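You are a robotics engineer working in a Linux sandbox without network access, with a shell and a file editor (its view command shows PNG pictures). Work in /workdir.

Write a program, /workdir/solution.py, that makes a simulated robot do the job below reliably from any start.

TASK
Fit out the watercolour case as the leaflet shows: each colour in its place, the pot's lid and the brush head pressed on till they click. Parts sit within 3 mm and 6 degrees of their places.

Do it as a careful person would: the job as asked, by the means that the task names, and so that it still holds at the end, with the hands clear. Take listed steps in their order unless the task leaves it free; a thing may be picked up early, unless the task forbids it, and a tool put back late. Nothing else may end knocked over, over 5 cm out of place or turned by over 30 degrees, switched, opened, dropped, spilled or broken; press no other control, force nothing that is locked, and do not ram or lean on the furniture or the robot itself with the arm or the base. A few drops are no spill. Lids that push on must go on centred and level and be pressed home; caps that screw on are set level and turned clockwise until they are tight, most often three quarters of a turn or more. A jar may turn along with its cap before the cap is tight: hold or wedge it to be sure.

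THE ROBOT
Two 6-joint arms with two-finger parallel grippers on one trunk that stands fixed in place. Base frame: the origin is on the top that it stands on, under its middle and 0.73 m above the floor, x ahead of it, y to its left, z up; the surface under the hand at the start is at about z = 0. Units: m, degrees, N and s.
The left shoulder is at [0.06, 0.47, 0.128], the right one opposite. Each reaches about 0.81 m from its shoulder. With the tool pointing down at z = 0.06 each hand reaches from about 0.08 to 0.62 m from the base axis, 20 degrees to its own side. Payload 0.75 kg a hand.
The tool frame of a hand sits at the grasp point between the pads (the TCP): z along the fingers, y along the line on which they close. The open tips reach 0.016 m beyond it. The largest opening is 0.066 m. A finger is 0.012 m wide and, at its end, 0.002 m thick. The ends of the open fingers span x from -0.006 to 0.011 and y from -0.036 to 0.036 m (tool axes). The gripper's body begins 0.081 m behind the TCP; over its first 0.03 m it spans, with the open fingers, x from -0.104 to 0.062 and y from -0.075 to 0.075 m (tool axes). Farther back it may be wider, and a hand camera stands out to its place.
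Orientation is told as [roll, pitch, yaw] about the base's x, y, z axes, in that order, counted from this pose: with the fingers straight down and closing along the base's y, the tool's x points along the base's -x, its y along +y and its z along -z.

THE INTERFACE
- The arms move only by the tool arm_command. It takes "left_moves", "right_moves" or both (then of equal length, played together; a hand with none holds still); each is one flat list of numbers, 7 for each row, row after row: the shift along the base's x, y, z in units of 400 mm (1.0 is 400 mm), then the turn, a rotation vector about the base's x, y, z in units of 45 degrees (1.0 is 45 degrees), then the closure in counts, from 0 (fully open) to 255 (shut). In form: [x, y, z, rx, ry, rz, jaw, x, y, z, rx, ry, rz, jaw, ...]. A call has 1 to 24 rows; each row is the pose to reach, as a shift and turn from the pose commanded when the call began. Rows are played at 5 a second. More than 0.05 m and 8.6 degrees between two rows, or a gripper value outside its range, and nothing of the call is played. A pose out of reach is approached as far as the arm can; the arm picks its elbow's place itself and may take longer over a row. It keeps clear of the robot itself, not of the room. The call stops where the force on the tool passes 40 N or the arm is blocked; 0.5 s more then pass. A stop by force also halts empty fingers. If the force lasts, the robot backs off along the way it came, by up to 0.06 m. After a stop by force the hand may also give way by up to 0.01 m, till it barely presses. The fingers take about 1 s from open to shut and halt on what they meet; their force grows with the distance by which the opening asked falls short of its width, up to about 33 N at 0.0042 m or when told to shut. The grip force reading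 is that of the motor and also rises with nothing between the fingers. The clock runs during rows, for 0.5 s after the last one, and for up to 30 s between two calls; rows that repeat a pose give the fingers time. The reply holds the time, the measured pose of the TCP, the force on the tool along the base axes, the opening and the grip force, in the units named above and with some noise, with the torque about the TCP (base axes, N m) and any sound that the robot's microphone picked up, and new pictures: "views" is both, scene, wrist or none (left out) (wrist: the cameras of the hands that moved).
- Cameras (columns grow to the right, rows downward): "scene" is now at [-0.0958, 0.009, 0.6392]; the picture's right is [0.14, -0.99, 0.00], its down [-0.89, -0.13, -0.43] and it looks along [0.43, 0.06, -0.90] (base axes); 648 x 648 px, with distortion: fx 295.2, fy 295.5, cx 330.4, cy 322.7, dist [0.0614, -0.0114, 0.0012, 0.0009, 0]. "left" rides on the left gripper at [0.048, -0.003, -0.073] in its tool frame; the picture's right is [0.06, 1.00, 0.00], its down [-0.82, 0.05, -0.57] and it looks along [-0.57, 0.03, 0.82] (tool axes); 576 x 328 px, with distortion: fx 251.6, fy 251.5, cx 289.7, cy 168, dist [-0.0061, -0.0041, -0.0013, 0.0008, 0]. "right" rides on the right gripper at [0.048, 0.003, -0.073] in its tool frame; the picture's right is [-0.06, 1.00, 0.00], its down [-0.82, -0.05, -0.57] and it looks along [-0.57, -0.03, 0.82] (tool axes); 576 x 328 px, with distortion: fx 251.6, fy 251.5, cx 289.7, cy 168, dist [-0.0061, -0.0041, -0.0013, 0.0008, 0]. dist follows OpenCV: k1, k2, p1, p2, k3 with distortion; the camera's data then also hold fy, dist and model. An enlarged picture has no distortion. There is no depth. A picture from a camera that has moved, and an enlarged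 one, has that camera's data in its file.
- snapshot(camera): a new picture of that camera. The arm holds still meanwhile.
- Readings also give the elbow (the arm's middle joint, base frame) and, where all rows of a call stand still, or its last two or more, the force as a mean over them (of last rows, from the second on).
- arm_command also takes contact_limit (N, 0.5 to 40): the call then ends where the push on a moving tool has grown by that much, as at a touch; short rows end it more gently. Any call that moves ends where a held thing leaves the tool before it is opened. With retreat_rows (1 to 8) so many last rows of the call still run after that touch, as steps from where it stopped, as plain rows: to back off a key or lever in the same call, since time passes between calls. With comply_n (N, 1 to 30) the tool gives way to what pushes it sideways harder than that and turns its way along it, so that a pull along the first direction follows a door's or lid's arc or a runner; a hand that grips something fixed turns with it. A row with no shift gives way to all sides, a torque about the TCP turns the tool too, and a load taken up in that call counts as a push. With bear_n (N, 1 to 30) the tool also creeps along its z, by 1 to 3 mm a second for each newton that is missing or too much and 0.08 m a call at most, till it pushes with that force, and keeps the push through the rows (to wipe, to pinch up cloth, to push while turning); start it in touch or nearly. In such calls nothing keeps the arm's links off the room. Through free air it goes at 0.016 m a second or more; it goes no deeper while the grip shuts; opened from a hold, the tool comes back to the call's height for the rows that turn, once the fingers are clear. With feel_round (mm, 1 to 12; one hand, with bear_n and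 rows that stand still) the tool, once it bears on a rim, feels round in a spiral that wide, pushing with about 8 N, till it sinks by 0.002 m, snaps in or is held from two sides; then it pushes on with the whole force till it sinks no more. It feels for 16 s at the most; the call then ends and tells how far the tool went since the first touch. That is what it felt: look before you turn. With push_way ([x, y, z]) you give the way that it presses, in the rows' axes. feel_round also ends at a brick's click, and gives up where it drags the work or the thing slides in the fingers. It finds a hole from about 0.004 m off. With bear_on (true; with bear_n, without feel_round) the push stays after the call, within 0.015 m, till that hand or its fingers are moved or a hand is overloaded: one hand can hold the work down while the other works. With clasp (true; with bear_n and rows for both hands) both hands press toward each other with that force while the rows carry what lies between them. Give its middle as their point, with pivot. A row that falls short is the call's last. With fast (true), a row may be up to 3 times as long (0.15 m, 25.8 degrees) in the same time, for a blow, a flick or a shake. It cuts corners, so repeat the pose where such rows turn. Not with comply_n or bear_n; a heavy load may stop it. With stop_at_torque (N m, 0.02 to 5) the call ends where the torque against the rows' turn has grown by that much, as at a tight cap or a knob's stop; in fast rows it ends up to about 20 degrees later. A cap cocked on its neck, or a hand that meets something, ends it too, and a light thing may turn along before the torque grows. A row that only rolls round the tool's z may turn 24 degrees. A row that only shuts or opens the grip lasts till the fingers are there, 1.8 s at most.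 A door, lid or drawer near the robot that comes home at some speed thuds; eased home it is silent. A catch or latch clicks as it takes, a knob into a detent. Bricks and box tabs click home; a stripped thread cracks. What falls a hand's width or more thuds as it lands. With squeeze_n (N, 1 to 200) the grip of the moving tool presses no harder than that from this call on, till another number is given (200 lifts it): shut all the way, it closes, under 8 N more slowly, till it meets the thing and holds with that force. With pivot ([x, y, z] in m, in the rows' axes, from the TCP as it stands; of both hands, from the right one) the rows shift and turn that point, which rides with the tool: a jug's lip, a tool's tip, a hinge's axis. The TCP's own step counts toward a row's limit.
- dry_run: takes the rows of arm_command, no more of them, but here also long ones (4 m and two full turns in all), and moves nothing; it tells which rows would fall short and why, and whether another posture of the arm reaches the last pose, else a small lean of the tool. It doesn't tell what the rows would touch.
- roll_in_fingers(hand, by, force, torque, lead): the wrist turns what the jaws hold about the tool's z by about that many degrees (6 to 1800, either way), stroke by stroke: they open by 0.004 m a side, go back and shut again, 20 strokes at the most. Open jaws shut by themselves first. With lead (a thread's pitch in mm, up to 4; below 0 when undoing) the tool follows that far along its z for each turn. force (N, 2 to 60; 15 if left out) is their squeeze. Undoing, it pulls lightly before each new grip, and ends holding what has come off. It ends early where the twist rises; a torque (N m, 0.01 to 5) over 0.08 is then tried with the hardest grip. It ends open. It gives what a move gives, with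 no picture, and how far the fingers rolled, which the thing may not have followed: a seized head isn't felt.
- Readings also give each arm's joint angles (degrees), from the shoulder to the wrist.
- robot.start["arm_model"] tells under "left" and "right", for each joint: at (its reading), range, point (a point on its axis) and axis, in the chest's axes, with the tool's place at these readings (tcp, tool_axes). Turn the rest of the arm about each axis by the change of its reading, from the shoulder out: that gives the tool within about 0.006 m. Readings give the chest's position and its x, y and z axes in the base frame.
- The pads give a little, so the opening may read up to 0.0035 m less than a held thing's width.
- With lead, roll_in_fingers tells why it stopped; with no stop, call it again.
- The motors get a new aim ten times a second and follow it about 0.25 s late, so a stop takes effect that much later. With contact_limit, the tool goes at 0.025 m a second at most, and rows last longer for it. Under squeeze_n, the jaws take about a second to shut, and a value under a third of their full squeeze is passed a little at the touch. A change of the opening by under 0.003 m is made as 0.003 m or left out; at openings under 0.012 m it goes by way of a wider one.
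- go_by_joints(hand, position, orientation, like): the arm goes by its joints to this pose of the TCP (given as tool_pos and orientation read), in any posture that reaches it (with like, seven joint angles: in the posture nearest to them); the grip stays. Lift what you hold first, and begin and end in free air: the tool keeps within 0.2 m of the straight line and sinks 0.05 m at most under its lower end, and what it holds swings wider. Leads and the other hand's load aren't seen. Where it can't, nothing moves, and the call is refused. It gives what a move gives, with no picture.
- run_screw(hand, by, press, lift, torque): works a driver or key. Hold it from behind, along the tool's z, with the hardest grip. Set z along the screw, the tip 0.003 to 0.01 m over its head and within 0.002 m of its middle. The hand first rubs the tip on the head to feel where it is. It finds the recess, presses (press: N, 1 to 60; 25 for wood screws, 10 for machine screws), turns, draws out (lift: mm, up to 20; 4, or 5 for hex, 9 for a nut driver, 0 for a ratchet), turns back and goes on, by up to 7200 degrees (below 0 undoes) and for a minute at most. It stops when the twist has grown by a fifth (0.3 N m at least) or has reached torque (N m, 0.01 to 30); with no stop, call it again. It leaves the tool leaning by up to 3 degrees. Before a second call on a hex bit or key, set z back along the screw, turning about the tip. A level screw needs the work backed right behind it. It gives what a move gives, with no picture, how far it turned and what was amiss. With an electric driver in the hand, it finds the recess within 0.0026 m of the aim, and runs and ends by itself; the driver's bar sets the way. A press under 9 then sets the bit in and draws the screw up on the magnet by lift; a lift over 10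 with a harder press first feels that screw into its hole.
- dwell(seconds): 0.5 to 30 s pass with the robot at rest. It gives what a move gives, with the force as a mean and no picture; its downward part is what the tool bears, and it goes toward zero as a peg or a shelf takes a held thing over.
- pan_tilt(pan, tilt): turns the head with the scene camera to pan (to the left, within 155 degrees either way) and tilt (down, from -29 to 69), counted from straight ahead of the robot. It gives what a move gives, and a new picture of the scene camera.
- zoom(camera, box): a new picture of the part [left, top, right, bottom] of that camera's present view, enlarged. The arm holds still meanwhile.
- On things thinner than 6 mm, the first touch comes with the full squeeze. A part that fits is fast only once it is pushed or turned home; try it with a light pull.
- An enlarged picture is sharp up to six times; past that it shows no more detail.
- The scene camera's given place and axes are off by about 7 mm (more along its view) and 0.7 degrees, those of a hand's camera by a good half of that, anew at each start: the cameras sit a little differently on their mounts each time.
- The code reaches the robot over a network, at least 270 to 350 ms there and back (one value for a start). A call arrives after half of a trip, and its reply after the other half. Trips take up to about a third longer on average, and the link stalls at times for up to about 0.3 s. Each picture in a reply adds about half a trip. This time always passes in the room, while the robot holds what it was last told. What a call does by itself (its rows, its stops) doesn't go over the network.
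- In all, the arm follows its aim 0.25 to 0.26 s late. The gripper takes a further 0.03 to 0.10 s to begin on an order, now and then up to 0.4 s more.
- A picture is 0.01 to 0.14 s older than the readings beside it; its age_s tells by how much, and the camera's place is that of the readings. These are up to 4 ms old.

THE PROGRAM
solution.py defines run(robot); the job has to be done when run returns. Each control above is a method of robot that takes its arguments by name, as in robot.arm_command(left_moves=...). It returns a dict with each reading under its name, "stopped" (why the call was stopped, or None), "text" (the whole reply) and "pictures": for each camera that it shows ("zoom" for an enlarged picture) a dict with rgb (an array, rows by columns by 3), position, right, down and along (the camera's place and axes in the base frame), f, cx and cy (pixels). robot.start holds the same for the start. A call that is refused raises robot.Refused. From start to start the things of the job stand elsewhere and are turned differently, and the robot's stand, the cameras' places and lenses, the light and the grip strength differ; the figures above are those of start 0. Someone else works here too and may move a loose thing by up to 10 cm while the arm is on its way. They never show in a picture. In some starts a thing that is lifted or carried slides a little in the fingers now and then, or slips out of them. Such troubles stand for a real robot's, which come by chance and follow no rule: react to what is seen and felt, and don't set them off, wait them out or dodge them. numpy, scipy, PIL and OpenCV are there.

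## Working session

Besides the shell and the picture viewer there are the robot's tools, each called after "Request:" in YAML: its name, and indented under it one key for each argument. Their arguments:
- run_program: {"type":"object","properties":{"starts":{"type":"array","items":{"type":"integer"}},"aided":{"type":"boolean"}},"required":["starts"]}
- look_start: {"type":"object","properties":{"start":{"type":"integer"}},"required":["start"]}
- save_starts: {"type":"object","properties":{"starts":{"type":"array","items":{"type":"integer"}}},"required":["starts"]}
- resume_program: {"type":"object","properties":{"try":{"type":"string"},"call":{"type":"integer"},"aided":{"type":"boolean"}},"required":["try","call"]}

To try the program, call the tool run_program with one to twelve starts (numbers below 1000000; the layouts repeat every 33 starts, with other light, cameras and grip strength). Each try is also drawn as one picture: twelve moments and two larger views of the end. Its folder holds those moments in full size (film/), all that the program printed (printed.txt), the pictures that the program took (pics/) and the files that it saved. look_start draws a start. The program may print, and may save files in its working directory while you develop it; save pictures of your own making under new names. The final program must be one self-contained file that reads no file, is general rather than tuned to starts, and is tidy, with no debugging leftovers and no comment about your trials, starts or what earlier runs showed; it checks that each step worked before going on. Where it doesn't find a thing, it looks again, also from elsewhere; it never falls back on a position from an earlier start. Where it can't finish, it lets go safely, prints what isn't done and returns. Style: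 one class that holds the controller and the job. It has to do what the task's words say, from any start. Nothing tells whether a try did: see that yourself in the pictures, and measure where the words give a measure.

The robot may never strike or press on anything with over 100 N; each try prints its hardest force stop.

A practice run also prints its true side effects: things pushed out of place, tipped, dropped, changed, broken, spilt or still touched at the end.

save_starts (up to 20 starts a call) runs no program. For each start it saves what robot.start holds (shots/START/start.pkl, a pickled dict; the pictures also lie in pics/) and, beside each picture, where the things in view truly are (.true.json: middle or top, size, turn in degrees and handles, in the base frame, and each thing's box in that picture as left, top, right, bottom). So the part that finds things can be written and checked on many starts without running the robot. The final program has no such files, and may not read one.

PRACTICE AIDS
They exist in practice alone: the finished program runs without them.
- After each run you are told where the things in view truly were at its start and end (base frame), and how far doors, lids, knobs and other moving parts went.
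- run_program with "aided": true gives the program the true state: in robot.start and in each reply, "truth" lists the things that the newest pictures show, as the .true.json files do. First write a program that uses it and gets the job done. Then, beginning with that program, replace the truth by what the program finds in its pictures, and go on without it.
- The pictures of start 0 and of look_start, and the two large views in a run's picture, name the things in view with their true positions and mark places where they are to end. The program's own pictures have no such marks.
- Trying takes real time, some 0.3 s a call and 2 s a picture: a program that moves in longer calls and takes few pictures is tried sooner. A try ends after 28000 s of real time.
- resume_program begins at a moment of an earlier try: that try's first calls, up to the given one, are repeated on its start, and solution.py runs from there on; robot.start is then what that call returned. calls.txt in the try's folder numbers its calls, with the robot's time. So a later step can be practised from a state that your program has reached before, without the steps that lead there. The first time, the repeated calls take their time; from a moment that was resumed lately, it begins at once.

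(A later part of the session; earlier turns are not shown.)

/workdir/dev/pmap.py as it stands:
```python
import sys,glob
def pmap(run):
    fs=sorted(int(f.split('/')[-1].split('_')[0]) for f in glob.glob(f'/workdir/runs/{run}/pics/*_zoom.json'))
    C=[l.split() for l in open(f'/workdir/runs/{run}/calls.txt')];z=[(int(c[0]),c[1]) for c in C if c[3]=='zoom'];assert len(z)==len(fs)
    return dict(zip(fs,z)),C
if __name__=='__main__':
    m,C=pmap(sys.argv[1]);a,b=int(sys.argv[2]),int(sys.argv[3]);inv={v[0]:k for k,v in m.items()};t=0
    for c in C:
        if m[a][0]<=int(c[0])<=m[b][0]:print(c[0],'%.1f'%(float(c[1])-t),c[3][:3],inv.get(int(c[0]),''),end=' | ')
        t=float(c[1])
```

```bash
cd /workdir; cat src/i_handle.py src/j_run.py src/z_run.py
```

```text
    # ------------------------------------------------------------ handling

    def look_at(self, arm, model, pose, margin):
        """A hand view of a model at a pose, with a level margin around it."""
        corners = grid((-1, 1), (-1, 1), (-1, 1)) * (model.half + margin * (1 - pose[2, :3] ** 2))
        return self.balance(self.hand_view(arm, carry(pose, corners)), arm.name)

    def refind(self, arm, thing):
        """Measures a loose thing with the hand camera; tells whether it is near where it was last seen."""
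        model, others = thing.shape, [other for other in self.things if other is not thing]
        view = self.look_at(arm, model, thing.pose, 22)
        poses = [thing.pose, *lookalikes(model, thing.pose)]
        if model is PAN:
            poses.append(thing.pose @ turn(X, np.pi))
        seen = best_of(self.examine(view, model, pose, others, 10) for pose in poses)
        plain = model.sure + 0.1
        if seen.score < plain or not lies_flat(seen.pose):
            spots = self.candidates(view, model, thing.pose[:3, 3], 20)
            rivals = [rival for rival in self.detect(spots, model, 1, others)
                      if rival.score > plain or abs(rival.pose[2, 2] - thing.pose[2, 2]) < 0.7]
            seen = best_of([seen, self.examine(view, model, levelled(seen.pose), others), *rivals])
        thing.score = seen.score
        if not is_likely(seen):
            return False
        if model is PAN:
            self.read_paint(view, thing, seen, others)
        thing.pose, thing.looks = nearest_twin(model, seen.pose, thing.pose), thing.looks + 1
        return True

    def read_paint(self, view, pan, seen, others):
        """Adds to what is known of a pan's paint; the paint's outline also tells which face has it."""
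        reverse = self.examine(view, PAN, seen.pose @ turn(X, np.pi), others)
        if abs(unit((view.pose - seen.pose)[:3, 3]) @ seen.pose[:3, 2]) > 0.6:
            seen.paints += 12 * np.clip([[-1], [1]] * np.array(seen.match - reverse.match), 0, 0.2)
        if seen.pose[:3, 2] @ pan.pose[:3, 2] < 0:
            turn_over(seen)
        pan.paints = np.minimum(pan.paints, pan.paints[::-1] + 1.5) + seen.paints

    def approach(self, thing, plan):
        """Brings the hand before a thing and looks at it."""
        arm, tool, obstacles = plan.arm, thing.pose @ plan.pick, self.obstacles(thing)
        *wide, narrow = np.minimum(plan.width + plan.spare + np.array([10, 5, 0]), FULL_OPENING)
        opening = next((opening for opening in wide
                        if clearance(tool[None], gripper_points(opening), obstacles) > 2), narrow)
        self.make_room(arm)
        self.grip(arm, opening)
        is_long = np.abs(thing.pose[:2, :3] * thing.shape.half).max() > 27
        standoff = 25 * X - 60 * Z if is_long else -32 * Z
        self.travel(arm, tool @ shift(standoff - self.standing_out(thing.shape, plan.grasp) * Z))
        if not self.refind(arm, thing):
            self.in_vain.append(tool)
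            raise RuntimeError("the %s is not where it was" % thing.shape.name)

    def standing_out(self, model, grasp):
        """How far a gripped thing reaches up between the fingers."""
        points = carry(inverse(grasp), model.hull)
        return -points[np.abs(points[:, 0]) < 14, 2].min()

    def take(self, thing, plan):
        """Grips a thing and lifts it."""
        arm, tool = plan.arm, thing.pose @ plan.pick
        self.reach(arm, tool @ shift(-(5 + self.standing_out(thing.shape, plan.grasp)) * Z), 1.3)
        self.reach(arm, tool, 1.0, 6, 4)
        self.move(arm, arm.q)
        self.grip(arm, 0, squeeze_n=thing.shape.squeeze)
        off = gap(inverse(self.tool(arm)) @ thing.pose, inverse(plan.grasp))
        askew = arm.opening > plan.width + 0.6
        arm.grasp = inverse(nudged(inverse(plan.grasp), off * [1, 0, 1, askew, 1, askew]))
        arm.held, arm.width, thing.looks = thing, plan.width, 0
        if askew or arm.opening < plan.width - 7:
            raise RuntimeError("the fingers closed to %.0f mm on the %s" % (arm.opening, thing.shape.name))
        self.reach(arm, shift(30 * Z) @ self.tool(arm), 5, 10)

    def measure_grasp(self, arm, others=()):
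        """Finds how the held thing sits between the fingers; tells whether it is seen there."""
        thing = arm.held
        view = self.look_at(arm, thing.shape, self.tool(arm) @ inverse(arm.grasp), 12)
        tool = self.tool(arm)
        before = thing.pose = tool @ inverse(arm.grasp)
        for extent, roll, pitch, depth in ((8, 2, 15, 6), (3, 1.5, 5, 3)):
            turns = spin(tool, grid((-roll, 0, roll), np.linspace(-pitch, pitch, 9), [0]))
            starts = [*matches(view, thing, extent, turns, np.linspace(-depth, depth, 5), others, 3),
                      *shift(spin(tool, grid((-1.5, 1.5), [0], (-1.5, 1.5)))) @ thing.pose, thing.pose]
            fit_best(view, thing, starts, [(thing, leeway((1.5, 0.5, 1), (0.7, 3, 0.7), tool))], others)
            if thing.match > 0.55 and apart(thing.pose, before) < 2:
                break
        thing.pose = nearest_twin(thing.shape, thing.pose, before) if thing.match > 0.3 else before
        arm.grasp = inverse(thing.pose) @ tool
        return thing.match > 0.3

    def register(self, arm, place):
        """Corrects the arm's calibration, for the moment, on what the hand camera shows around a place."""
        seat = self.seat(place)
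        view = self.look_at(arm, place.shape, seat, 45)
        if arm.held:
            arm.held.pose = self.tool(arm) @ inverse(arm.grasp)
        priors, few_marks = [(self.case, None)], place.shape is DISH or place.shape is BLOCK
        for other in self.places:
            distance = apart(self.seat(other), seat) if other.shape is PAN and other.thing else 0
            beside = 10 < distance < (80 if few_marks else 30)
            if other is place.base or beside:
                other.thing.pose = self.seat(other)
                degrees = (0.2, 0.2, 0.5) if other.shape is CARRIER else 1
                priors.append((other.thing, leeway((0.8, 0.8, 0.3), degrees)))
        latest, view.pose = view.pose, inverse(arm.drift) @ view.pose
        starts = [latest, view.pose]
        for thing, _ in priors[:4]:
            found = matches(view, thing, 9, grid([0], [0], (-1, 0, 1)), (-4, -2, 0, 2, 4), self.things, 3)
            starts += [*(thing.pose @ inverse(found) @ view.pose)]
        if few_marks:
            priors += [(carrier, None) for carrier in self.supports()[2:]]
        fit_best(view, view, starts, priors, self.things, leeway((3, 3, 1.2), (0.25, 0.25, 0.7)))
        arm.drift = view.pose @ inverse(latest) @ arm.drift

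    def seat(self, place):
        return place.base.thing.pose @ place.seat

    def lower(self, arm, goal, height):
        """Lowers the held thing, as far as it goes, to a height above a pose; returns its height."""
        self.move(arm, self.joints(arm, shift(height * Z) @ goal @ arm.grasp), 2.5, free=False)
        return self.height(arm, goal)

    def height(self, arm, goal):
        return (self.tool(arm) @ inverse(arm.grasp) - goal)[2, 3]

    def pushing_aim(self, arm, goal, force):
        """Joint aims under which the soft arm pushes the held thing straight down toward a pose."""
        q = self.joints(arm, shift(self.height(arm, goal) * Z) @ goal @ arm.grasp)
        give = -self.slopes(arm, inverse(arm.grasp))[2] / STIFFNESS
        return q + lead(q, np.array([0, 0.9, 0.9, 0, 0, 0])) + arm.bias + force * give

    def press(self, arm, goal):
        """Presses the held thing home, harder by steps, till it has clicked."""
        for force in range(6, 48, 4):
            if arm.clicked or arm.force[2] > 33:
                break
            if self.height(arm, goal) < -4:
                raise RuntimeError("the %s has missed its seat" % arm.held.shape.name)
            self.play(arm, np.linspace(arm.aim, self.pushing_aim(arm, goal, force), 3)[[1, 2, 2]])

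    def let_go(self, arm):
        """Opens the fingers, higher up if their tips are caught in a seat, and backs off."""
        thing, closed, width = arm.held, arm.opening, max(arm.opening, arm.width)
        self.move(arm, arm.q, free=False)
        thing.pose, arm.held = self.tool(arm) @ inverse(arm.grasp), None
        self.grip(arm, width + 8)
        if arm.opening < width + 2:
            self.grip(arm, closed)
            self.move(arm, self.swung(arm, arm.q, 5), 2.5, free=False)
            self.grip(arm, width + 8)
        back = self.standing_out(thing.shape, arm.grasp)
        self.reach(arm, self.tool(arm) @ shift(-(back + 6) * Z), 3, 8, 2)
        self.reach(arm, self.tool(arm) @ shift(-30 * Z), 5, 20, 2)

    def put_down(self, arm, goal):
        """Sets the held thing down on a free spot."""
        self.travel(arm, shift(18 * Z) @ goal @ arm.grasp)
        self.measure_grasp(arm)
        self.reach(arm, shift(6 * Z) @ goal @ arm.grasp, 1.5)
        for height in (-3, -6, -9):
            if self.lower(arm, goal, height) > height + 2:
                break
        thing = arm.held
        self.let_go(arm)
        thing.pose = shift((goal - thing.pose)[2, 3] * Z) @ thing.pose

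    def aim_at(self, arm, place, goal):
        """Looks at the held thing and at its place; returns the pose that it is to have there."""
        if not self.measure_grasp(arm):
            raise RuntimeError("the %s is not seen in the hand" % place.name)
        self.register(arm, place)
        goal = nearest_twin(place.shape, self.seat(place), goal)
        tool = (goal @ arm.grasp)[None]
        room = clearance(tool, gripper_points(arm.width + 6), self.obstacles(arm.held))
        if room[0] < -2 or np.isinf(self.strain(arm, tool)[0]):
            raise RuntimeError("the %s sits badly in the hand" % place.name)
        return goal

    def plunge(self, arm, goal, place):
        """Lines the held thing up over the rim of its seat and dips it in by the shoulder."""
        rim = shift(place.depth * Z) @ goal
        if self.height(arm, rim) < 1.5:
            self.move(arm, self.swung(arm, arm.q, 4.5 - self.height(arm, rim)), 2.5, free=False)
        above = self.swung(arm, self.joints(arm, rim @ arm.grasp), np.clip(self.height(arm, rim), 2.5, 4.5))
        self.reach(arm, self.tool(arm, above), 0.4 + 0.2 * place.play, tries=6, upright=0.25)
        self.move(arm, self.swung(arm, arm.q, -4 - self.height(arm, rim)), 2.5, free=False)

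    def rub(self, arm, goal, radius, centre):
        """Slides the held thing round on the rim, by the wrist alone, so that it can drop in.

        Returns the centre for the next round, which makes up for where this one has ended.
        """
        model = arm.held.shape
        foot = shift(-model.half[2] * Z)
        radii = radius + np.r_[-1.2, np.linspace(-0.7, 0, 16), -radius * np.array([0.3, 0.6, 1])]
        angles = np.arange(len(radii)) * np.pi / 4
        spiral = centre + turn(Z, angles)[:, :2, 0] * radii[:, None]
        aims = np.tile(self.pushing_aim(arm, goal, 3.5), (len(radii), 1))
        aims[:, 3:5] += spiral @ np.linalg.inv(self.slopes(arm, inverse(arm.grasp) @ foot)[:2, 3:5]).T
        aims[:, 5] += (model is CARRIER) * 0.4 * DEG * radii * np.sin(1.5 * angles)
        self.play(arm, aims)
        astray = ((self.tool(arm) @ inverse(arm.grasp) - goal) @ foot)[:2, 3]
        return np.clip(centre - 0.7 * astray, -2.5, 2.5)

    def has_entered(self, arm, goal, place):
        return self.height(arm, goal) < place.depth - (2.7 if place.shape is CARRIER else 2)

    def push_home(self, arm, goal, place):
        """Takes the held thing down into the seat that it has entered; tells whether it gets there."""
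        may_cock = place.shape.is_round and not place.snaps
        if may_cock:
            self.measure_grasp(arm, [self.case])
        for height in np.arange(place.depth - 7, -5, -4):
            if self.height(arm, goal) < 0.8 or self.lower(arm, goal, height) > height + 4:
                break
        if place.snaps:
            self.press(arm, goal)
            return arm.clicked or self.height(arm, goal) < 1
        if may_cock:
            self.measure_grasp(arm, [self.case])
        lean = angle_between((self.tool(arm) @ inverse(arm.grasp))[:3, 2], goal[:3, 2])
        return self.height(arm, goal) < 3 and lean < 4 * DEG

    def put_in(self, arm, goal, place):
        """Puts the held thing into its place, by what the hand camera shows of both.

        Each failed attempt corrects the aim. The height at which the thing met the rim tells an
        error along the line of sight, and a thing that was half over its seat has tipped toward it.
        """
        self.travel(arm, shift((place.depth + 20) * Z) @ goal @ arm.grasp)
        goal = self.aim_at(arm, place, goal)
        self.reach(arm, shift((place.depth + 6) * Z) @ goal @ arm.grasp, 1.5)
        arm.clicked, correction, centre = False, np.zeros(3), np.zeros(2)
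        for attempt in range(8):
            before, goal = arm.grasp, self.aim_at(arm, place, goal)
            tipped = spin(goal @ before @ inverse(arm.grasp), Z) * [1, 1, 0]
            if attempt and np.linalg.norm(tipped) * place.shape.half[:2].max() > 1:
                correction = correction + 1.2 * unit(tipped)
            scatter = (attempt > 1) * self.random.uniform(-1, 1, 6) * [1.2, 1.2, 0, 0, 0, 0.5 * DEG]
            goal = shift(correction) @ nudged(goal, scatter)
            if not self.has_entered(arm, goal, place):
                self.plunge(arm, goal, place)
            if not self.has_entered(arm, goal, place):
                sight = (self.tool(arm) @ arm.mount - goal)[:3, 3] - (place.depth - place.shape.half[2]) * Z
                step = 0.7 * np.clip(self.height(arm, goal) - place.depth + 0.2, -1, 2) * sight / sight[2]
                correction, goal = correction + step, shift(step) @ goal
            for radius in (2.2, 3, 3.8, 4.6)[:attempt + 3]:
                if not self.has_entered(arm, goal, place):
                    centre = self.rub(arm, goal, radius, centre)
            if self.has_entered(arm, goal, place):
                if self.push_home(arm, goal, place):
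                    place.clicked = arm.clicked
                    return self.let_go(arm)
                self.reach(arm, shift((place.depth + 6) * Z) @ goal @ arm.grasp, 1.5, 5)
        raise RuntimeError("the %s doesn't go in" % place.name)

    def sits(self, view, thing, place):
        """Measures a thing near a place, and tells whether it sits in it."""
        expected, others = thing.pose, self.things
        seat = nearest_twin(thing.shape, self.seat(place), expected)
        starts = [*matches(view, thing, 5, others=others, count=2), expected, seat, *cocked(place, seat)]
        fit_best(view, thing, starts, [(thing, leeway((2, 2, 1), (1.5, 1.5, 3)))], others)
        if thing.match < 0.5:
            thing.pose = expected
            return False
        if place.shape is PAN:
            misfits = paint_misfits(view, thing, others)
            thing.paints = thing.paints + misfits
            if max(misfits[0, place.paint], thing.paints[0, place.paint] - thing.paints.min()) > 1.5:
                return False
        off = gap(nearest_twin(thing.shape, thing.pose, seat), seat) / (1 + place.snaps)
        proud = off[2] > min(0.3 + place.depth / 3, 2.4)
        if proud or np.linalg.norm(off[:2]) > 2.2 or np.linalg.norm(off[3:]) > 4 * DEG:
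            return False
        thing.pose = self.seat(place)
        return True

    def check(self, arm, thing, place):
        """Looks whether a thing sits in its place, and notes the place as filled or vacant."""
        self.register(arm, place)
        view = self.look_at(arm, thing.shape, self.seat(place), 15)
        done = self.sits(view, thing, place) and (place.clicked or not place.snaps)
        place.thing = thing if done else None
        return done

    # ------------------------------------------------------------ the job

    def loose(self):
        """The parts that are not in their places."""
        settled = [self.board, self.case] + [place.thing for place in self.places]
        return [thing for thing in self.things
                if thing.shape is not STAND and all(thing is not other for other in settled)]

    def choose(self, place):
        """The loose thing that belongs in a place, if it has been found."""
        loose = [thing for thing in self.loose() if thing.shape is place.shape]
        if place.shape is not PAN or not loose:
            return min(loose, key=lambda thing: apart(thing.pose, self.seat(place)), default=None)
        vacant = [other.paint for other in self.places if other.shape is PAN and not other.thing]
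        misfits = np.array([thing.paints.min(0)[vacant] for thing in loose])
        for row, column in zip(*linear_sum_assignment(misfits)):
            rivals = np.sum(misfits[row] < misfits[row, column] + 1) - 1
            if vacant[column] == place.paint and (len(loose) == len(vacant) or not rivals):
                if loose[row].paints[:, place.paint].argmin():
                    turn_over(loose[row])
                return loose[row]
        return None

    def nearest_to(self, thing, pose, room):
        """The loose thing that comes nearest to this one at a pose, if it leaves less than room."""
        hull = np.pad(thing.shape.hull, ((0, 0), (0, 1)))
        near = [(clearance(pose[None], hull, [other])[0], other)
                for other in self.loose() if other is not thing]
        least, other = min(near, key=lambda entry: entry[0], default=(room, None))
        return other if least < room else None

    def advance(self, place):
        """Makes one transfer: of the part that belongs in a place, or of one that is in its way."""
        if not self.choose(place):
            self.look_around(place)
        thing, seat = self.choose(place), self.seat(place)
        variety = np.clip(place.tries - 2, 0, 6)
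        place.tries += 1
        plan = self.plan(thing, seat, variety)
        blocker = self.nearest_to(thing, seat, 1 if plan else 25)
        if not plan and not blocker:
            blocker = self.nearest_to(thing, thing.pose, 25)
        if blocker:
            thing, plan = blocker, self.plan(blocker, None, variety)
        if not plan:
            arm = None if thing.looks else self.view_from_side(thing.pose[:3, 3], 170)
            if arm and self.refind(arm, thing):
                return
            raise RuntimeError("the fingers can't get at the %s" % place.name)
        planned = thing.pose
        self.approach(thing, plan)
        mistaken = not blocker and self.choose(place) is not thing
        shifted, turned = np.linalg.norm(gap(thing.pose, planned).reshape(2, 3), axis=1)
        if mistaken or shifted > 6 or turned > 6 * DEG * min(thing.looks, 4):
            return
        if not blocker and apart(thing.pose, seat) < 6 and self.check(plan.arm, thing, place):
            return
        self.take(thing, plan)
        if plan.final:
            self.put_in(plan.arm, plan.goal, place)
            self.check(plan.arm, thing, place)
        else:
            self.put_down(plan.arm, plan.goal)

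    def free_hand(self, arm, gently=True):
        """Gets a hand clear after a step went wrong, and sets down what it still holds."""
        self.play(arm, np.array([arm.aim] * 4))
        if arm.held and arm.opening > arm.width - 7:
            if gently:
                self.rise(arm, 25)
                arm.held.pose = self.tool(arm) @ inverse(arm.grasp)
                self.put_down(arm, self.plan_rest(arm))
            else:
                self.let_go(arm)
        arm.held = None
        self.grip(arm, min(arm.opening + 9, FULL_OPENING))
        self.rise(arm, 40)

    def recover(self):
        """Frees the hands, and looks at everything anew."""
        for attempt in range(5):
            try:
                for arm in self.arms:
                    if not arm.parked:
                        self.free_hand(arm, gently=attempt < 3)
                return self.survey()
            except self.troubles as trouble:
                self.note(trouble)
        raise RuntimeError("the hands can't get clear")

    def succeeds(self, step, *arguments):
        """Takes a step of the job, and recovers if it goes wrong."""
        try:
            step(*arguments)
            return True
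        except self.troubles as trouble:
            self.note(trouble)
            self.recover()
            return False

    def fill(self, place):
        """Makes a few transfers toward filling a place."""
        for _ in range(4):
            due = place.base.thing and not place.thing and self.time < TIME_LIMIT
            if not due or not self.succeeds(self.advance, place):
                break

    def check_closely(self, place):
        """Takes a hand camera to a filled place to check it anew."""
        place.thing.pose = self.seat(place)
        arm = self.view_from_side(place.thing.pose[:3, 3], 150)
        if arm:
            self.check(arm, place.thing, place)

    def review(self):
        """Looks over the case, first with the scene camera, and reopens the places that are wrong."""
        self.make_room(None)
        self.follow_case()
        filled = [place for place in self.places if place.thing]
        doubted = []
        for place in [place for place in filled if all(other.base is not place for other in filled)]:
            view = self.scene_view(self.seat(place)[:3, 3], place.shape.half.max() + 12)
            if not self.sits(self.balance(view, "scene"), place.thing, place):
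                doubted.append(place)
        for place in doubted:
            self.check_closely(place)
        self.make_room(None)

    def note(self, trouble):
        print("Trying again:", trouble)

    def prepare(self):
        self.make_room(None)
        self.find_case()
        for arm in self.arms:
            self.calibrate(arm)
            self.park(arm)
        self.recover()

    def withdraw(self):
        """Lets go of everything and takes the hands away, as far as that can be done."""
        for arm in self.arms:
            for gently in (True, False):
                try:
                    if self.case and not arm.parked:
                        self.free_hand(arm, gently)
                        self.park(arm)
                except self.troubles as trouble:
                    self.note(trouble)

    def run(self):
        try:
            self.prepare()
            for _ in range(4):
                for step in sorted({place.step for place in self.places}):
                    for place in 5 * [place for place in self.places if place.step == step]:
                        self.fill(place)
                if self.succeeds(self.review) and all(place.thing for place in self.places):
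                    return print("The case is fitted out.")
        except self.troubles as trouble:
            print("Giving up:", trouble)
        self.withdraw()
        print("Not done:", ", ".join(place.name for place in self.places if not place.thing) or "anything")

def run(robot):
    Job(robot).run()
```

```bash
cd /workdir; cat src/a_geom.py; cat dev/t31.py; cat dev/off.py; cat dev/mc3.py
```

```text
"""Fits out the watercolour case with two arms, a scene camera and two hand cameras.

Every part has an edge model that is searched for and fitted in enlarged pictures. Cameras and
arms are calibrated on the case. A part is measured just before it is gripped, again in the hand
together with its place, and once more after it is let go. Lengths are in mm, angles in radians.
"""
from types import SimpleNamespace

import cv2
import numpy as np
from numpy.lib.stride_tricks import sliding_window_view
from scipy.optimize import least_squares, linear_sum_assignment
from scipy.spatial.transform import Rotation

DEG = np.pi / 180
X, Y, Z = np.eye(3)


# ---------------------------------------------------------------- rigid motions

def unit(v):
    return v / (np.linalg.norm(v, axis=-1, keepdims=True) + 1e-12)


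def rigid(rotation=np.eye(3), place=np.zeros(3)):
    """Poses (4 x 4) from rotation matrices and places; leading axes broadcast."""
    lead = np.broadcast_shapes(np.shape(rotation)[:-2], np.shape(place)[:-1])
    pose = np.zeros(lead + (4, 4))
    pose[..., :3, :3], pose[..., :3, 3], pose[..., 3, 3] = rotation, place, 1
    return pose


def shift(place):
    return rigid(place=place)


def turn(axis, angle=1.0):
    """Poses turned by the rotation vectors axis * angle."""
    vector = np.asarray(axis, float) * np.asarray(angle, float)[..., None]
    matrices = Rotation.from_rotvec(vector.reshape(-1, 3)).as_matrix()
    return rigid(matrices.reshape(vector.shape + (3,)))


def inverse(pose):
    back = np.swapaxes(pose[..., :3, :3], -1, -2)
    return rigid(back, -(back @ pose[..., :3, 3:])[..., 0])


def spin(pose, vectors):
    return vectors @ np.swapaxes(pose[..., :3, :3], -1, -2)


def carry(pose, points):
    return spin(pose, points) + pose[..., None, :3, 3]


def nudged(pose, step):
    """The pose shifted by step[:3] and turned about its own origin by step[3:], in outer axes."""
    return rigid(turn(step[3:])[:3, :3] @ pose[:3, :3], pose[:3, 3] + step[:3])


def gap(pose, base):
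    """The step that nudges base into pose."""
    rotation = Rotation.from_matrix(pose[:3, :3] @ base[:3, :3].T)
    return np.r_[pose[:3, 3] - base[:3, 3], rotation.as_rotvec()]


def apart(pose, other):
    return np.linalg.norm((pose - other)[:3, 3])


def angle_between(a, b):
    return np.arccos(np.clip((unit(a) * unit(b)).sum(-1), -1, 1))


def lies_flat(pose):
    """Whether one of the pose's axes is upright."""
    return np.abs(pose[..., 2, :3]).max(-1) > np.cos(2 * DEG)


def levelled(pose, axis=None):
    """The pose turned the shortest way till one of its axes, by default the nearest, is upright."""
    if axis is None:
        nearest = np.abs(pose[2, :3]).argmax()
        axis = np.eye(3)[nearest] * np.sign(pose[2, nearest])
    up = spin(pose, axis)
    return nudged(pose, np.r_[0, 0, 0, unit(np.cross(up, Z) + 1e-9 * X) * angle_between(up, Z)])


def all_pairs(first, second):
    """Every pose of first followed by every pose of second."""
    return (first.reshape(-1, 1, 4, 4) @ second.reshape(1, -1, 4, 4)).reshape(-1, 4, 4)


def grid(*axes):
    return np.stack(np.meshgrid(*axes, indexing="ij"), -1).reshape(-1, len(axes)).astype(float)


# ---------------------------------------------------------------- arm kinematics

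def arm_links(model, chest):
    """Link sizes from the robot's arm model, for joints that turn about z, y, y, z, y, z."""
    shoulder, elbow, wrist = 1000 * np.array(model["point"])[[1, 3, 5]]
    upper, fore, hand = elbow - shoulder, wrist - elbow, 1000 * np.array(model["tcp"]) - wrist
    lean = np.arcsin(unit(upper) @ np.cross(model["axis"][1], Z)) - DEG * model["at"][1]
    return SimpleNamespace(shoulder=1000 * np.array(chest) + shoulder, upper=np.linalg.norm(upper),
                           upper_lean=lean, fore=np.linalg.norm(fore), hand=np.linalg.norm(hand))


def forward(links, q):
    """Tool poses for joint angles q (..., 6)."""
    q = np.moveaxis(np.asarray(q, float), -1, 0)
    waist = turn(Z, q[0])
    upper, fore = waist @ turn(Y, q[1] + links.upper_lean), waist @ turn(Y, q[1] + q[2])
    tool = fore @ turn(Z, q[3]) @ turn(Y, q[4]) @ turn(Z, q[5])
    tool[..., :3, 3] = (links.shoulder + links.upper * upper[..., :3, 2]
                        + links.fore * fore[..., :3, 2] + links.hand * tool[..., :3, 2])
    return tool


def backward(links, tool):
    """Joint angles with the elbow up and the wrist bent down; out of reach the arm is straight."""
    x, y, z = np.moveaxis(tool[..., :3, 3] - links.hand * tool[..., :3, 2] - links.shoulder, -1, 0)
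    waist, out = np.arctan2(y, x), np.hypot(x, y)
    span, slope = np.hypot(out, z), np.arctan2(out, z)
    a, b = links.upper, links.fore
    upper = slope - np.arccos(np.clip((a * a + span ** 2 - b * b) / (2 * a * span), -1, 1))
    fore = slope + np.arccos(np.clip((b * b + span ** 2 - a * a) / (2 * b * span), -1, 1))
    w = turn(Y, -fore) @ turn(Z, -waist) @ tool
    shoulder = upper - links.upper_lean
    return np.stack([waist, shoulder, fore - shoulder, np.arctan2(w[..., 1, 2], w[..., 0, 2]),
                     np.arccos(np.clip(w[..., 2, 2], -1, 1)),
                     np.arctan2(w[..., 2, 1], -w[..., 2, 0])], -1)


def lead(q, heading):
    """How far the aims must lie ahead of the soft joints: for weight, and for friction."""
    upper, fore = np.sin(q[1]), np.sin(q[1] + q[2])
    sag = np.array([0, 1.05 * upper + 0.78 * fore, 0.6 * fore, 0, 0, 0])
    friction = np.array([0.27, 0.27 + 0.36 * abs(sag[1]), 0.42, 0.11, 0.11, 0.33])
    return DEG * (friction * heading - sag)


def thrifty_step(slopes, error):
    """A joint step against a weighted error; as every move scatters, it moves few joints."""
    slopes[:3, 5] = 0
    choices = slopes * grid(*[(0, 1)] * 6)[1:, None]
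    steps = np.linalg.pinv(choices, 1e-9) @ error
    scatter = choices * DEG * np.array([0.09, 0.12, 0.16, 0.08, 0.1, 0.12])
    return steps[np.argmin(((steps @ slopes.T - error) ** 2).sum(1) + (scatter ** 2).sum((1, 2)))]

from off import *
from pmap import pmap
run=sys.argv[1];st=int(sys.argv[2]);m,C=pmap(run);inv={v[0]:k for k,v in m.items()}
J=scene_job(run,st);J.grasps={m.name:grasps(m) for m in PARTS}
calls=[int(c[0]) for c in C if c[3]=='zoom' and int(c[0])>st]
a=next(c for c in calls if all(c+i in inv for i in range(9)))
class R:
    def zoom(s,**k):
        f=f'/workdir/runs/{run}/pics/{inv[s.n]:03d}_zoom.json';s.n+=1;j=json.load(open(f));j['rgb']=cv2.imread(f[:-4]+'png')[...,::-1];return dict(pictures=dict(zoom=j))
J.robot=R();J.robot.n=a+1;J.earlier=J.loose();J.doubts=[];J.things=[J.board,J.case]+[p.thing for p in J.places if p.thing]
tiles=[(J.balance(J.scene_view(c,(165,165,0)),'scene'),c) for c in carry(J.case.pose,grid((-135,135),(-300,-30,240,430),[-11]))]
spots=[s for v,c in tiles for s in J.candidates(v,CARRIER,c,135)]
print([(s.place.round(),round(float(s.merit),2)) for s in sorted(spots,key=lambda s:-s.merit)[:8]])
K=J.detect(spots,CARRIER,1,J.things)
for t in K:print('%.2f'%t.score,short(t.pose).round(),'%.2f'%t.match,'%.2f'%t.share)
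sheet([draw(t.view,[t],J.things) for t in K[:2]],2)
S=sorted(spots,key=lambda s:-s.merit)
for i,s in enumerate(S):
    if np.linalg.norm(s.place[:2]-[494,-99])<45:
        t=best_of(J.examine(s.view,CARRIER,p,J.things) for p in s.poses);t=best_of([t]+[J.examine(s.view,CARRIER,p,J.things) for p in lookalikes(CARRIER,t.pose)]);print(i,s.place.round(),'%.2f'%s.merit,'%.2f'%t.score,short(t.pose).round(),'%.2f'%t.share)
print([(*s.place.round()[:2].astype(int).tolist(),round(float(s.merit),2)) for s in S[:30]])
import sys,glob,os
os.environ['OMP_NUM_THREADS']=os.environ['OPENBLAS_NUM_THREADS']='1'
sys.path.insert(0,'/workdir');sys.path.insert(0,'/workdir/dev')
from devjob import *
from plot import sheet
def rundir(run):return sorted(glob.glob('/workdir/runs/'+run+'*'))[0]
def load(run,n):
    """An offline job, frozen at hand view n."""
    p=pickle.load(open(f'{rundir(run)}/dbg/{n:03d}.pkl','rb'))
    J=Job.__new__(Job);J.things=[SimpleNamespace(shape=MODELS[m],pose=q) for m,q in p['things']]
    J.board,J.case=J.things[:2];J.places=places_in(J.case);J.casts=p['casts'];J.grasps={m.name:grasps(m) for m in PARTS} if 0 else None
    for pl in J.places:
        if 'placed' in p:
            k=p['placed'].get(pl.name) or p['placed'].get(pl.name[:-4])
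            if k:pl.thing=J.things[k[0]]
        elif pl.base.thing:
            pl.thing=next((t for t in J.things if t.shape is pl.shape and np.linalg.norm((t.pose-J.seat(pl))[:3,3])<1.5),None)
    v=make_view(dict(rgb=p['rgb'],f=p['f'],cx=p['centre'][0],cy=p['centre'][1]),p['pose'])
    v.free=np.unpackbits(p['free'])[:v.free.size].reshape(v.free.shape).copy()
    v.shade=.45;J.doubts=[];J.earlier=[];J.leaflet=fake_leaflet(J);J.p=p;J.view=v;J.look_at=lambda *a,**k:J.balance(v,p['camera']);J.tool=lambda arm,q=None:arm.drift@inverse(p.get('drift',np.eye(4)))@p['tool']
    J.arm=SimpleNamespace(name=p['camera'],opening=p['opening'],grasp=p['grasp'],drift=p.get('drift',np.eye(4)),held=None)
    if p['held']:
        c=[t for t in J.things if t.shape.name==p['held'] and all(t is not pl.thing for pl in J.places)]
        J.arm.held=min(c,key=lambda t:np.linalg.norm((t.pose-p['tool'])[:3,3]))
    return J
def nearest(J,name=None):
    T=J.p['tool'];c=[t for t in J.things[2:] if name in(None,t.shape.name)]
    return min(c,key=lambda t:np.linalg.norm((inverse(T)@t.pose)[:3,3]*[1,1,.1]))
def numbers(run,kind):return sorted(int(os.path.basename(f)[:-len(kind)-5]) for f in glob.glob(f'{rundir(run)}/dbg/*_{kind}.png'))
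import json
def scene_job(run,state=None):
    r=rundir(run);L=pickle.load(open(r+'/log.pkl','rb'))
    f=sorted(glob.glob(r+'/dbg/state*.pk'),key=lambda s:int(s.split('state')[-1][:-3]))
    f=f[0] if state is None else [x for x in f if int(x.split('state')[-1][:-3])<=state][-1]
    J=Job.__new__(Job);vars(J).update(Un(open(f,'rb')).load());J.r=r;J.earlier=getattr(J,"earlier",[]);J.in_vain=getattr(J,"in_vain",[]);J.leaflet=getattr(J,"leaflet",None) or fake_leaflet(J);return J
def scene_pic(J,n):
    f=f'{J.r}/pics/{n:03d}_zoom.json';j=json.load(open(f));im=cv2.imread(f[:-4]+'png')[...,::-1]
    return J.balance(make_view(dict(rgb=im,f=j['f'],cx=j['cx'],cy=j['cy']),J.scene_pose),'scene') if im.shape[0]==648 else None
import mc
from mc import *
TR={L:truth(L) for L in range(28)};mc.truth=lambda L:TR[L]
a,b,moved=map(int,sys.argv[1:4]);bad=0;n=0;t0=time.time();sk=0
for seed in (range(a,b) if len(sys.argv)<5 else eval(sys.argv[4])):
    L,th,pl=sample(seed,moved);n+=1
    if th.shape is DISH and seed%2:
        low=th.pose[2,3]-9;th.shape=[POT,LID,HEAD][seed//2%3];th.pose[2,3]=low+th.shape.half[2]
    pose,spare,picks=J.picks(th,J.obstacles(th));c=min(x.min() for x,_ in picks);sk+=spare>8
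    if c>14:bad+=c>99;print(seed,L,th.shape.name,th.pose[:3,3].round(),'up %.0f'%th.pose[2,2],'yaw %.0f'%(np.arctan2(th.pose[1,0],th.pose[0,0])/DEG%180),'leaflet y %.0f'%carry(inverse(J.leaflet.pose),th.pose[None,:3,3])[0,1],'cost %.1f'%c,'skew',round(3*(spare-8)),flush=True)
    if time.time()-t0>400:break
print('bad',bad,'skewed',sk,'of',n)
```

```bash
cd /workdir; grep -nE "TROUBLE|SHORT|STOPPED|EXC|END" runs/050_start54/log.txt | cut -c1-420 | head -30; sed -n 1,200p dev/devjob.py | cut -c1-220
```

```text
81:58 557s SHORT ["left hand out of reach, approached as far as the arm can: row 2 (row 2: the arm would meet the robot's body; short by 0.02 m and 0.0 degrees)"] [  9.  -2. 141.  -4.  77.  -6.]
82:58 557s TROUBLE the left hand can't get there
83:58 569s STOPPED stopped in row 6 (left hand): the force on the tool passed its limit at 47 N (the readings are from after the stop); the commanded pose is now the measured one
84:58 569s TROUBLE stopped in row 6 (left hand): the force on the tool passed its limit at 47 N (the readings are from after the stop); the commanded pose is now the measured one
85:58 578s STOPPED stopped in row 22 (left hand): the force on the tool passed its limit at 46 N (the readings are from after the stop); the commanded pose is now the measured one
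86:58 578s TROUBLE stopped in row 22 (left hand): the force on the tool passed its limit at 46 N (the readings are from after the stop); the commanded pose is now the measured one
87:58 593s SHORT ["left hand out of reach, approached as far as the arm can: row 20 (row 20: the arm would meet the robot's body; short by 0.016 m and 1.0 degrees)"] [ 50.   6. 151. -42. 101.  74.]
88:58 593s TROUBLE the left hand can't get there
90:58 599s SHORT ["left hand out of reach, approached as far as the arm can: row 2 (row 2: the arm would meet the robot's body; short by 0.006 m and 0.0 degrees)"] [ 50.   7. 151. -42. 101.  74.]
91:58 599s TROUBLE the left hand can't get there
131:83 879s TROUBLE the pan is not where it was
145:92 1027s SHORT ["left hand out of reach, approached as far as the arm can: row 2 (row 2: the arm would meet the robot's body; short by 0.005 m and 1.0 degrees)"] [-31. -18. 148.  -2.  67.  -8.]
147:92 1027s TROUBLE the left hand can't get there
149:93 1042s SHORT ["left hand out of reach, approached as far as the arm can: row 1 (row 1: the arm would meet the robot's body; short by 0.003 m and 1.0 degrees)"] [-102.    5.  163.   85.   65. -164.]
150:93 1042s TROUBLE the left hand can't get there
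385:220 2000s END real 1796 cpu 304 []
import pickle,copy,time,os
from main import *
import main
np.set_printoptions(precision=2,suppress=True,linewidth=200)
def short(p):return gap(p,np.eye(4))/np.repeat([1,DEG],3)
def dg(a,b):return gap(a,b)/np.repeat([1,DEG],3)
MODELS={m.name:m for m in(*PARTS,CASE,BOARD,LEAFLET)}
def fake_leaflet(J):return SimpleNamespace(shape=LEAFLET,pose=J.case.pose@shift((195,12,-26))@turn(Y,-60*DEG)@shift(LEAFLET.half*[1,0,-1]))
def draw(v,things,others=(),sc=1):
    im=cv2.resize(np.ascontiguousarray(np.clip(v.rgb,0,255).astype(np.uint8)[...,::-1]),None,fx=sc,fy=sc,interpolation=cv2.INTER_CUBIC)
    for t in things:
        e=visible_edges(v,t,others);off,st=seek_edges(v,e,2);tol=0.6+0.12*pixels_per_mm(v,t.pose[:3,3])
        for p,w,o,s in zip(e.pixels,e.weights,off,st):
            f=np.exp(-.5*(o/tol)**2)*np.sqrt(s*s/(s*s+9))
            cv2.circle(im,tuple(int(x) for x in np.round(((p+.5)*sc-.5)*16)),int(8+16*w),(0,int(255*f),int(255*(1-f))),-1,cv2.LINE_AA,4)
    return im
class Counter:
    def __init__(s,robot,n=0):s.r=robot;s.n=n;s.start=robot.start;s.Refused=robot.Refused;s.keys=set(robot.start);s.hook=None
    def __getattr__(s,name):
        f=getattr(s.r,name)
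        def call(**k):
            s.n+=1;r=f(**k)
            if s.hook:s.hook(name,r)
            return r
        return call
class Pk(pickle.Pickler):
    def persistent_id(s,o):
        if isinstance(o,SimpleNamespace):
            if hasattr(o,'hull'):return o.name
            if hasattr(o,'smooth'):return 'view'
class Un(pickle.Unpickler):
    def persistent_load(s,i):return MODELS.get(i)
class Dev(Job):
    def save(s):
        Pk(open(f'dbg/state{s.robot.n}.pk','wb')).dump({k:v for k,v in vars(s).items() if k not in('robot','out','pics','reply','grasps','truth','troubles') and not callable(v)});s.log('state',s.robot.n)
    @classmethod
    def resume(cls,robot,run,n):
        import glob
        s=cls.__new__(cls);vars(s).update(Un(open(glob.glob(f'/workdir/runs/{run}*/dbg/state{n}.pk')[0],'rb')).load())
        s.robot=Counter(robot,n);s.robot.hook=s.hook;s.out=open('log.txt','w');s.pics=[];s.t0=time.time();os.makedirs('dbg',exist_ok=True);s.grasps={m.name:grasps(m) for m in PARTS};s.prepare=lambda:None;s.nt=0;s.trouble
        for a in s.arms:a.clicked=False
        for p,f in zip(s.places,places_in(s.case)):vars(p).update({k:v for k,v in vars(f).items() if k not in('thing','base')})
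        return s
    def hook(s,name,r):
        if r.get('heard'):s.log('HEARD',r['heard'])
    def go(s,f=None):
        try:(f or s.run)()
        except Exception as e:
            import traceback;s.log('EXC',traceback.format_exc()[-700:] if not isinstance(e,KeyError) else e)
        finally:s.dump()
    def __init__(s,robot):
        s.t0=time.time();s.pics=[];s.tag='';s.out=open('log.txt','w');s.n=0;s.t=0;s.truth=robot.start.get('truth',[]);os.makedirs('dbg',exist_ok=True);robot=Counter(robot);robot.hook=s.hook;super().__init__(robot)
    def log(s,*a):print(s.n,'%.0fs'%s.t,*[('%.2f'%x if isinstance(x,float) else x) for x in a],file=s.out,flush=True)
    def read(s,arm,reply):
        super().read(arm,reply);s.t=reply.get('t',0);s.reply=reply
        if reply.get('stopped'):s.log('STOPPED',reply['stopped'])
        if 'out of reach' in reply.get('text',''):s.log('SHORT',[l for l in reply['text'].split('\n') if 'out of reach' in l],(arm.q/DEG).round())
    def show(s,label,things,v=None,others=None):
        im=draw(v or s.view,things,s.things if others is None else others);cv2.putText(im,f'{s.n} {label}',(4,14),0,.5,(0,255,255));cv2.imwrite(f'dbg/{s.n:03d}_{label.split()[0]}.png',im)
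    def hand_view(s,arm,points):
        v=s.view=super().hand_view(arm,points);s.n+=1
        s.keep(dict(n=s.n,casts=s.casts,drift=arm.drift,placed={p.name:[i for i,t in enumerate(s.things) if t is p.thing] for p in s.places if p.thing},camera=arm.name,rgb=v.rgb.astype(np.uint8),f=v.f,centre=v.centre,pos
        return v
    def keep(s,d):pickle.dump(d,open(f'dbg/{s.n:03d}.pkl','wb'))
    def survey(s):
        super().survey();s.log('survey',[(t.shape.name,round(float(t.score),2)) for t in s.things if hasattr(t,'score') and t.score<.66],'missing',[m.name for m in PARTS if s.missing(m)])
    def inspect(s,point,distance,follow_up=True):
        if not s.sweep and not any(s.missing(p.shape) for p in s.places if p.name in s.only):return
        n=len(s.things);super().inspect(point,distance,follow_up);s.log('inspect',point,[(t.shape.name,round(float(t.score),2),t.pose[:3,3],t.pose[2,2].round(2)) for t in s.things[n:]]);s.show('inspect',s.things[n:])
    def plan(s,thing,seat=None,variety=0):
        p=super().plan(thing,seat,variety)
        if getattr(s,'dry',None):s.log('dry',len(s.dry),'ok',sorted(a for a,b in s.dry if b)[::6],'no',sorted(a for a,b in s.dry if not b)[::-6]);s.dry=[]
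        if p:s.log('== plan',s.tag,p.arm.name,'final' if p.final else 'stage',float(p.cost),'lean',(angle_between(np.array([(thing.pose@p.grasp)[:3,2],(p.goal@p.grasp)[:3,2]]),-Z)/DEG).round(),thing.pose[:3,3].round(),p.
        return p
    only=None;sweep=True
    def advance(s,place):
        if s.only and place.name not in s.only:return
        if place.tries>s.most:raise KeyError('too many tries')
        s.tag=place.name;s.save();return super().advance(place)
    def refind(s,arm,thing):
        b=thing.pose
        try:return super().refind(arm,thing)
        finally:s.log('refind',float(thing.score),dg(thing.pose,b).round(1),*([list(PAINTS)[thing.paints.min(0).argmin()],thing.paints.min(1)] if thing.shape is PAN else []));s.show('refind %.2f'%thing.score,[thing])
    def take(s,thing,plan):
        try:super().take(thing,plan)
        finally:s.log('took',plan.arm.opening,float(plan.width))
        if thing.shape.name in s.drop:
            s.drop=[d for d in s.drop if d!=thing.shape.name];arm=plan.arm
            r=np.random.default_rng(int(abs(thing.pose[0,3])*1000));way=unit((plan.goal-thing.pose)[:3,3]*[1,1,0])*r.uniform(10,45)+r.uniform(5,25)*Z
            s.reach(arm,shift(way)@s.tool(arm),5,10);s.reach(arm,nudged(s.tool(arm),np.r_[0,0,0,s.tip*DEG*turn(Z,r.uniform(0,6.3))[:3,0]]),5,10)
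            s.grip(arm,FULL_OPENING);s.play(arm,np.array([arm.aim]*5));s.rise(arm,60);s.grip(arm,0);raise RuntimeError('DROP emulated')
    tip=0;most=99;drop=();drop_high=0
    def measure_grasp(s,arm,others=()):
        b=inverse(arm.grasp)
        try:return super().measure_grasp(arm,others)
        finally:s.log('  grasp',float(arm.held.match),dg(inverse(arm.grasp),b));s.show('grasp',[arm.held],others=())
    def register(s,arm,place):
        b=arm.drift;bp=place.base.thing.pose;super().register(arm,place);base=place.base.thing;T=s.tool(arm)
        s.log('  reg',float(s.case.match),float(base.match),dg(T,inverse(arm.drift)@T),*(['base',dg(base.pose,bp)[[0,1,5]]] if base is not s.case else []))
        s.show('register',[s.case]+[base]*(base is not s.case)+[arm.held]*bool(arm.held))
    def lower(s,arm,goal,height):
        s.goal=goal;a=dg(s.tool(arm)@inverse(arm.grasp),goal);r=super().lower(arm,goal,height)
        s.log('  lower',float(height),a[[0,1,2,5]],'->',dg(s.tool(arm)@inverse(arm.grasp),goal),'f',arm.force.round());return r
    def play(s,arm,aims,**k):
        q0,a0=arm.q,arm.aim
        try:return super().play(arm,aims,**k)
        finally:
            if s.pressing:s.log('    p',dg(s.tool(arm)@inverse(arm.grasp),s.goal).round(1),arm.force.round())
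            r=s.reply;s.pics.append(dict(arm=arm.name,q0=q0,a0=a0,aim=aims[-1],q=arm.q,bias=arm.bias,anchored=arm.anchored,f=r[arm.name+'_contact_force'],mf=r.get(arm.name+'_mean force'),m=r[arm.name+'_moment'],held=bool
    def move(s,arm,path,pace=40,free=True):
        s.before=s.tool(arm),arm.q;s.moves=getattr(s,'moves',0)+1;super().move(arm,path,pace,free)
    def plunge(s,arm,goal,place):
        depth=place.depth;s.goal=goal;s.moves=0;super().plunge(arm,goal,place);T,q=s.before;h=(T@inverse(arm.grasp)-goal)[2,3];r=s.has_entered(arm,goal,place);F=shift(-place.shape.half[2]*Z)
        s.cross=s.tool(arm,s.swung(arm,q,depth-h))@inverse(arm.grasp)
        s.log('  plunge',r,s.moves,'h %.1f'%(h-depth),dg(s.cross@F,shift(depth*Z)@goal@F)[[0,1,3,4,5]].round(1),'->',dg(s.tool(arm)@inverse(arm.grasp)@F,goal@F)[:3].round(1),'f',arm.force.round());return r
    def rub(s,arm,goal,radius,centre):
        r=super().rub(arm,goal,radius,centre);s.goal=goal;F=shift(-arm.held.shape.half[2]*Z);s.log('  rub',radius,dg(s.tool(arm)@inverse(arm.grasp)@F,s.goal@F).round(1),'f',arm.force.round());return r
    def push_home(s,arm,goal,place):
        r=super().push_home(arm,goal,place)
        if not r or place.depth>8:s.log('  HOME' if r else '  NOT HOME',dg(s.tool(arm)@inverse(arm.grasp),goal).round(1))
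        return r
    def is_allowed(s,arm,tool,ask):
        n=s.robot.n;r=super().is_allowed(arm,tool,ask)
        if s.robot.n>n:s.dry=getattr(s,'dry',[])+[(round(float(room_to_base(arm.links,s.joints(arm,tool)))),r)]
        return r
    def press(s,arm,goal):
        s.goal=goal;s.pressing=True
        try:r=super().press(arm,goal)
        finally:s.pressing=False
    pressing=False
    def grip(s,arm,opening,**k):
        o=arm.opening;super().grip(arm,opening,**k)
        if opening>o+3 and arm.opening<opening-4:s.log('STUCK',float(o),float(opening),float(arm.opening))
    def note(s,trouble):
        s.log('TROUBLE',trouble);s.nt=getattr(s,'nt',0)+1
        if isinstance(trouble,(ValueError,IndexError,cv2.error)):
            import traceback;s.log(traceback.format_exc()[-600:])
        if s.nt>getattr(s,'limit',6):raise KeyError('too many troubles')
    def sits(s,view,thing,place):
        import main
        got={};fb=main.fit_best
        def spy(v,item,*a,**k):fb(v,item,*a,**k);got['pose']=item.pose
        main.fit_best=spy
        try:r=super().sits(view,thing,place)
        finally:main.fit_best=fb
        t=SimpleNamespace(shape=thing.shape,pose=got['pose']);N=[*PAINTS,'white'];m=paint_misfits(view,t,[o for o in s.things if o is not thing]) if thing.shape is PAN else None
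        if m is not None:m=np.r_[m[0],m[1,0]]
        s.log('CHECK' if view.shade else 'REVIEW',place.name,bool(r),float(thing.match),dg(nearest_twin(t.shape,t.pose,s.seat(place)),s.seat(place)).round(1),*([N[np.argsort(m)[0]],N[np.argsort(m)[1]],float(np.sort(m)[1]
        if not view.shade:s.n+=1
        s.show('check',[t],view,[o for o in s.things if o is not thing]);return r
    def review(s):
        if s.only and any(not p.thing for p in s.places if p.name in s.only):return
        super().review()
        if s.only and all(p.thing for p in s.places if p.name in s.only):raise KeyError('done')
    def scene_view(s,centre,half):
        v=super().scene_view(centre,half);s.sv=getattr(s,'sv',0)+1;return v
    def dump(s):
        s.log('END real %.0f cpu %.0f'%(time.time()-s.t0,time.process_time()),[p.name for p in s.places if not p.thing and (not s.only or p.name in s.only)])
        pickle.dump(dict(start=s.robot.start,pics=s.pics,case=s.case.pose,scene=s.scene_pose,board=s.board.pose,casts=s.casts,arms=[{k:v for k,v in vars(a).items() if k!='held'} for a in s.arms]),open('log.pkl','wb'))
```

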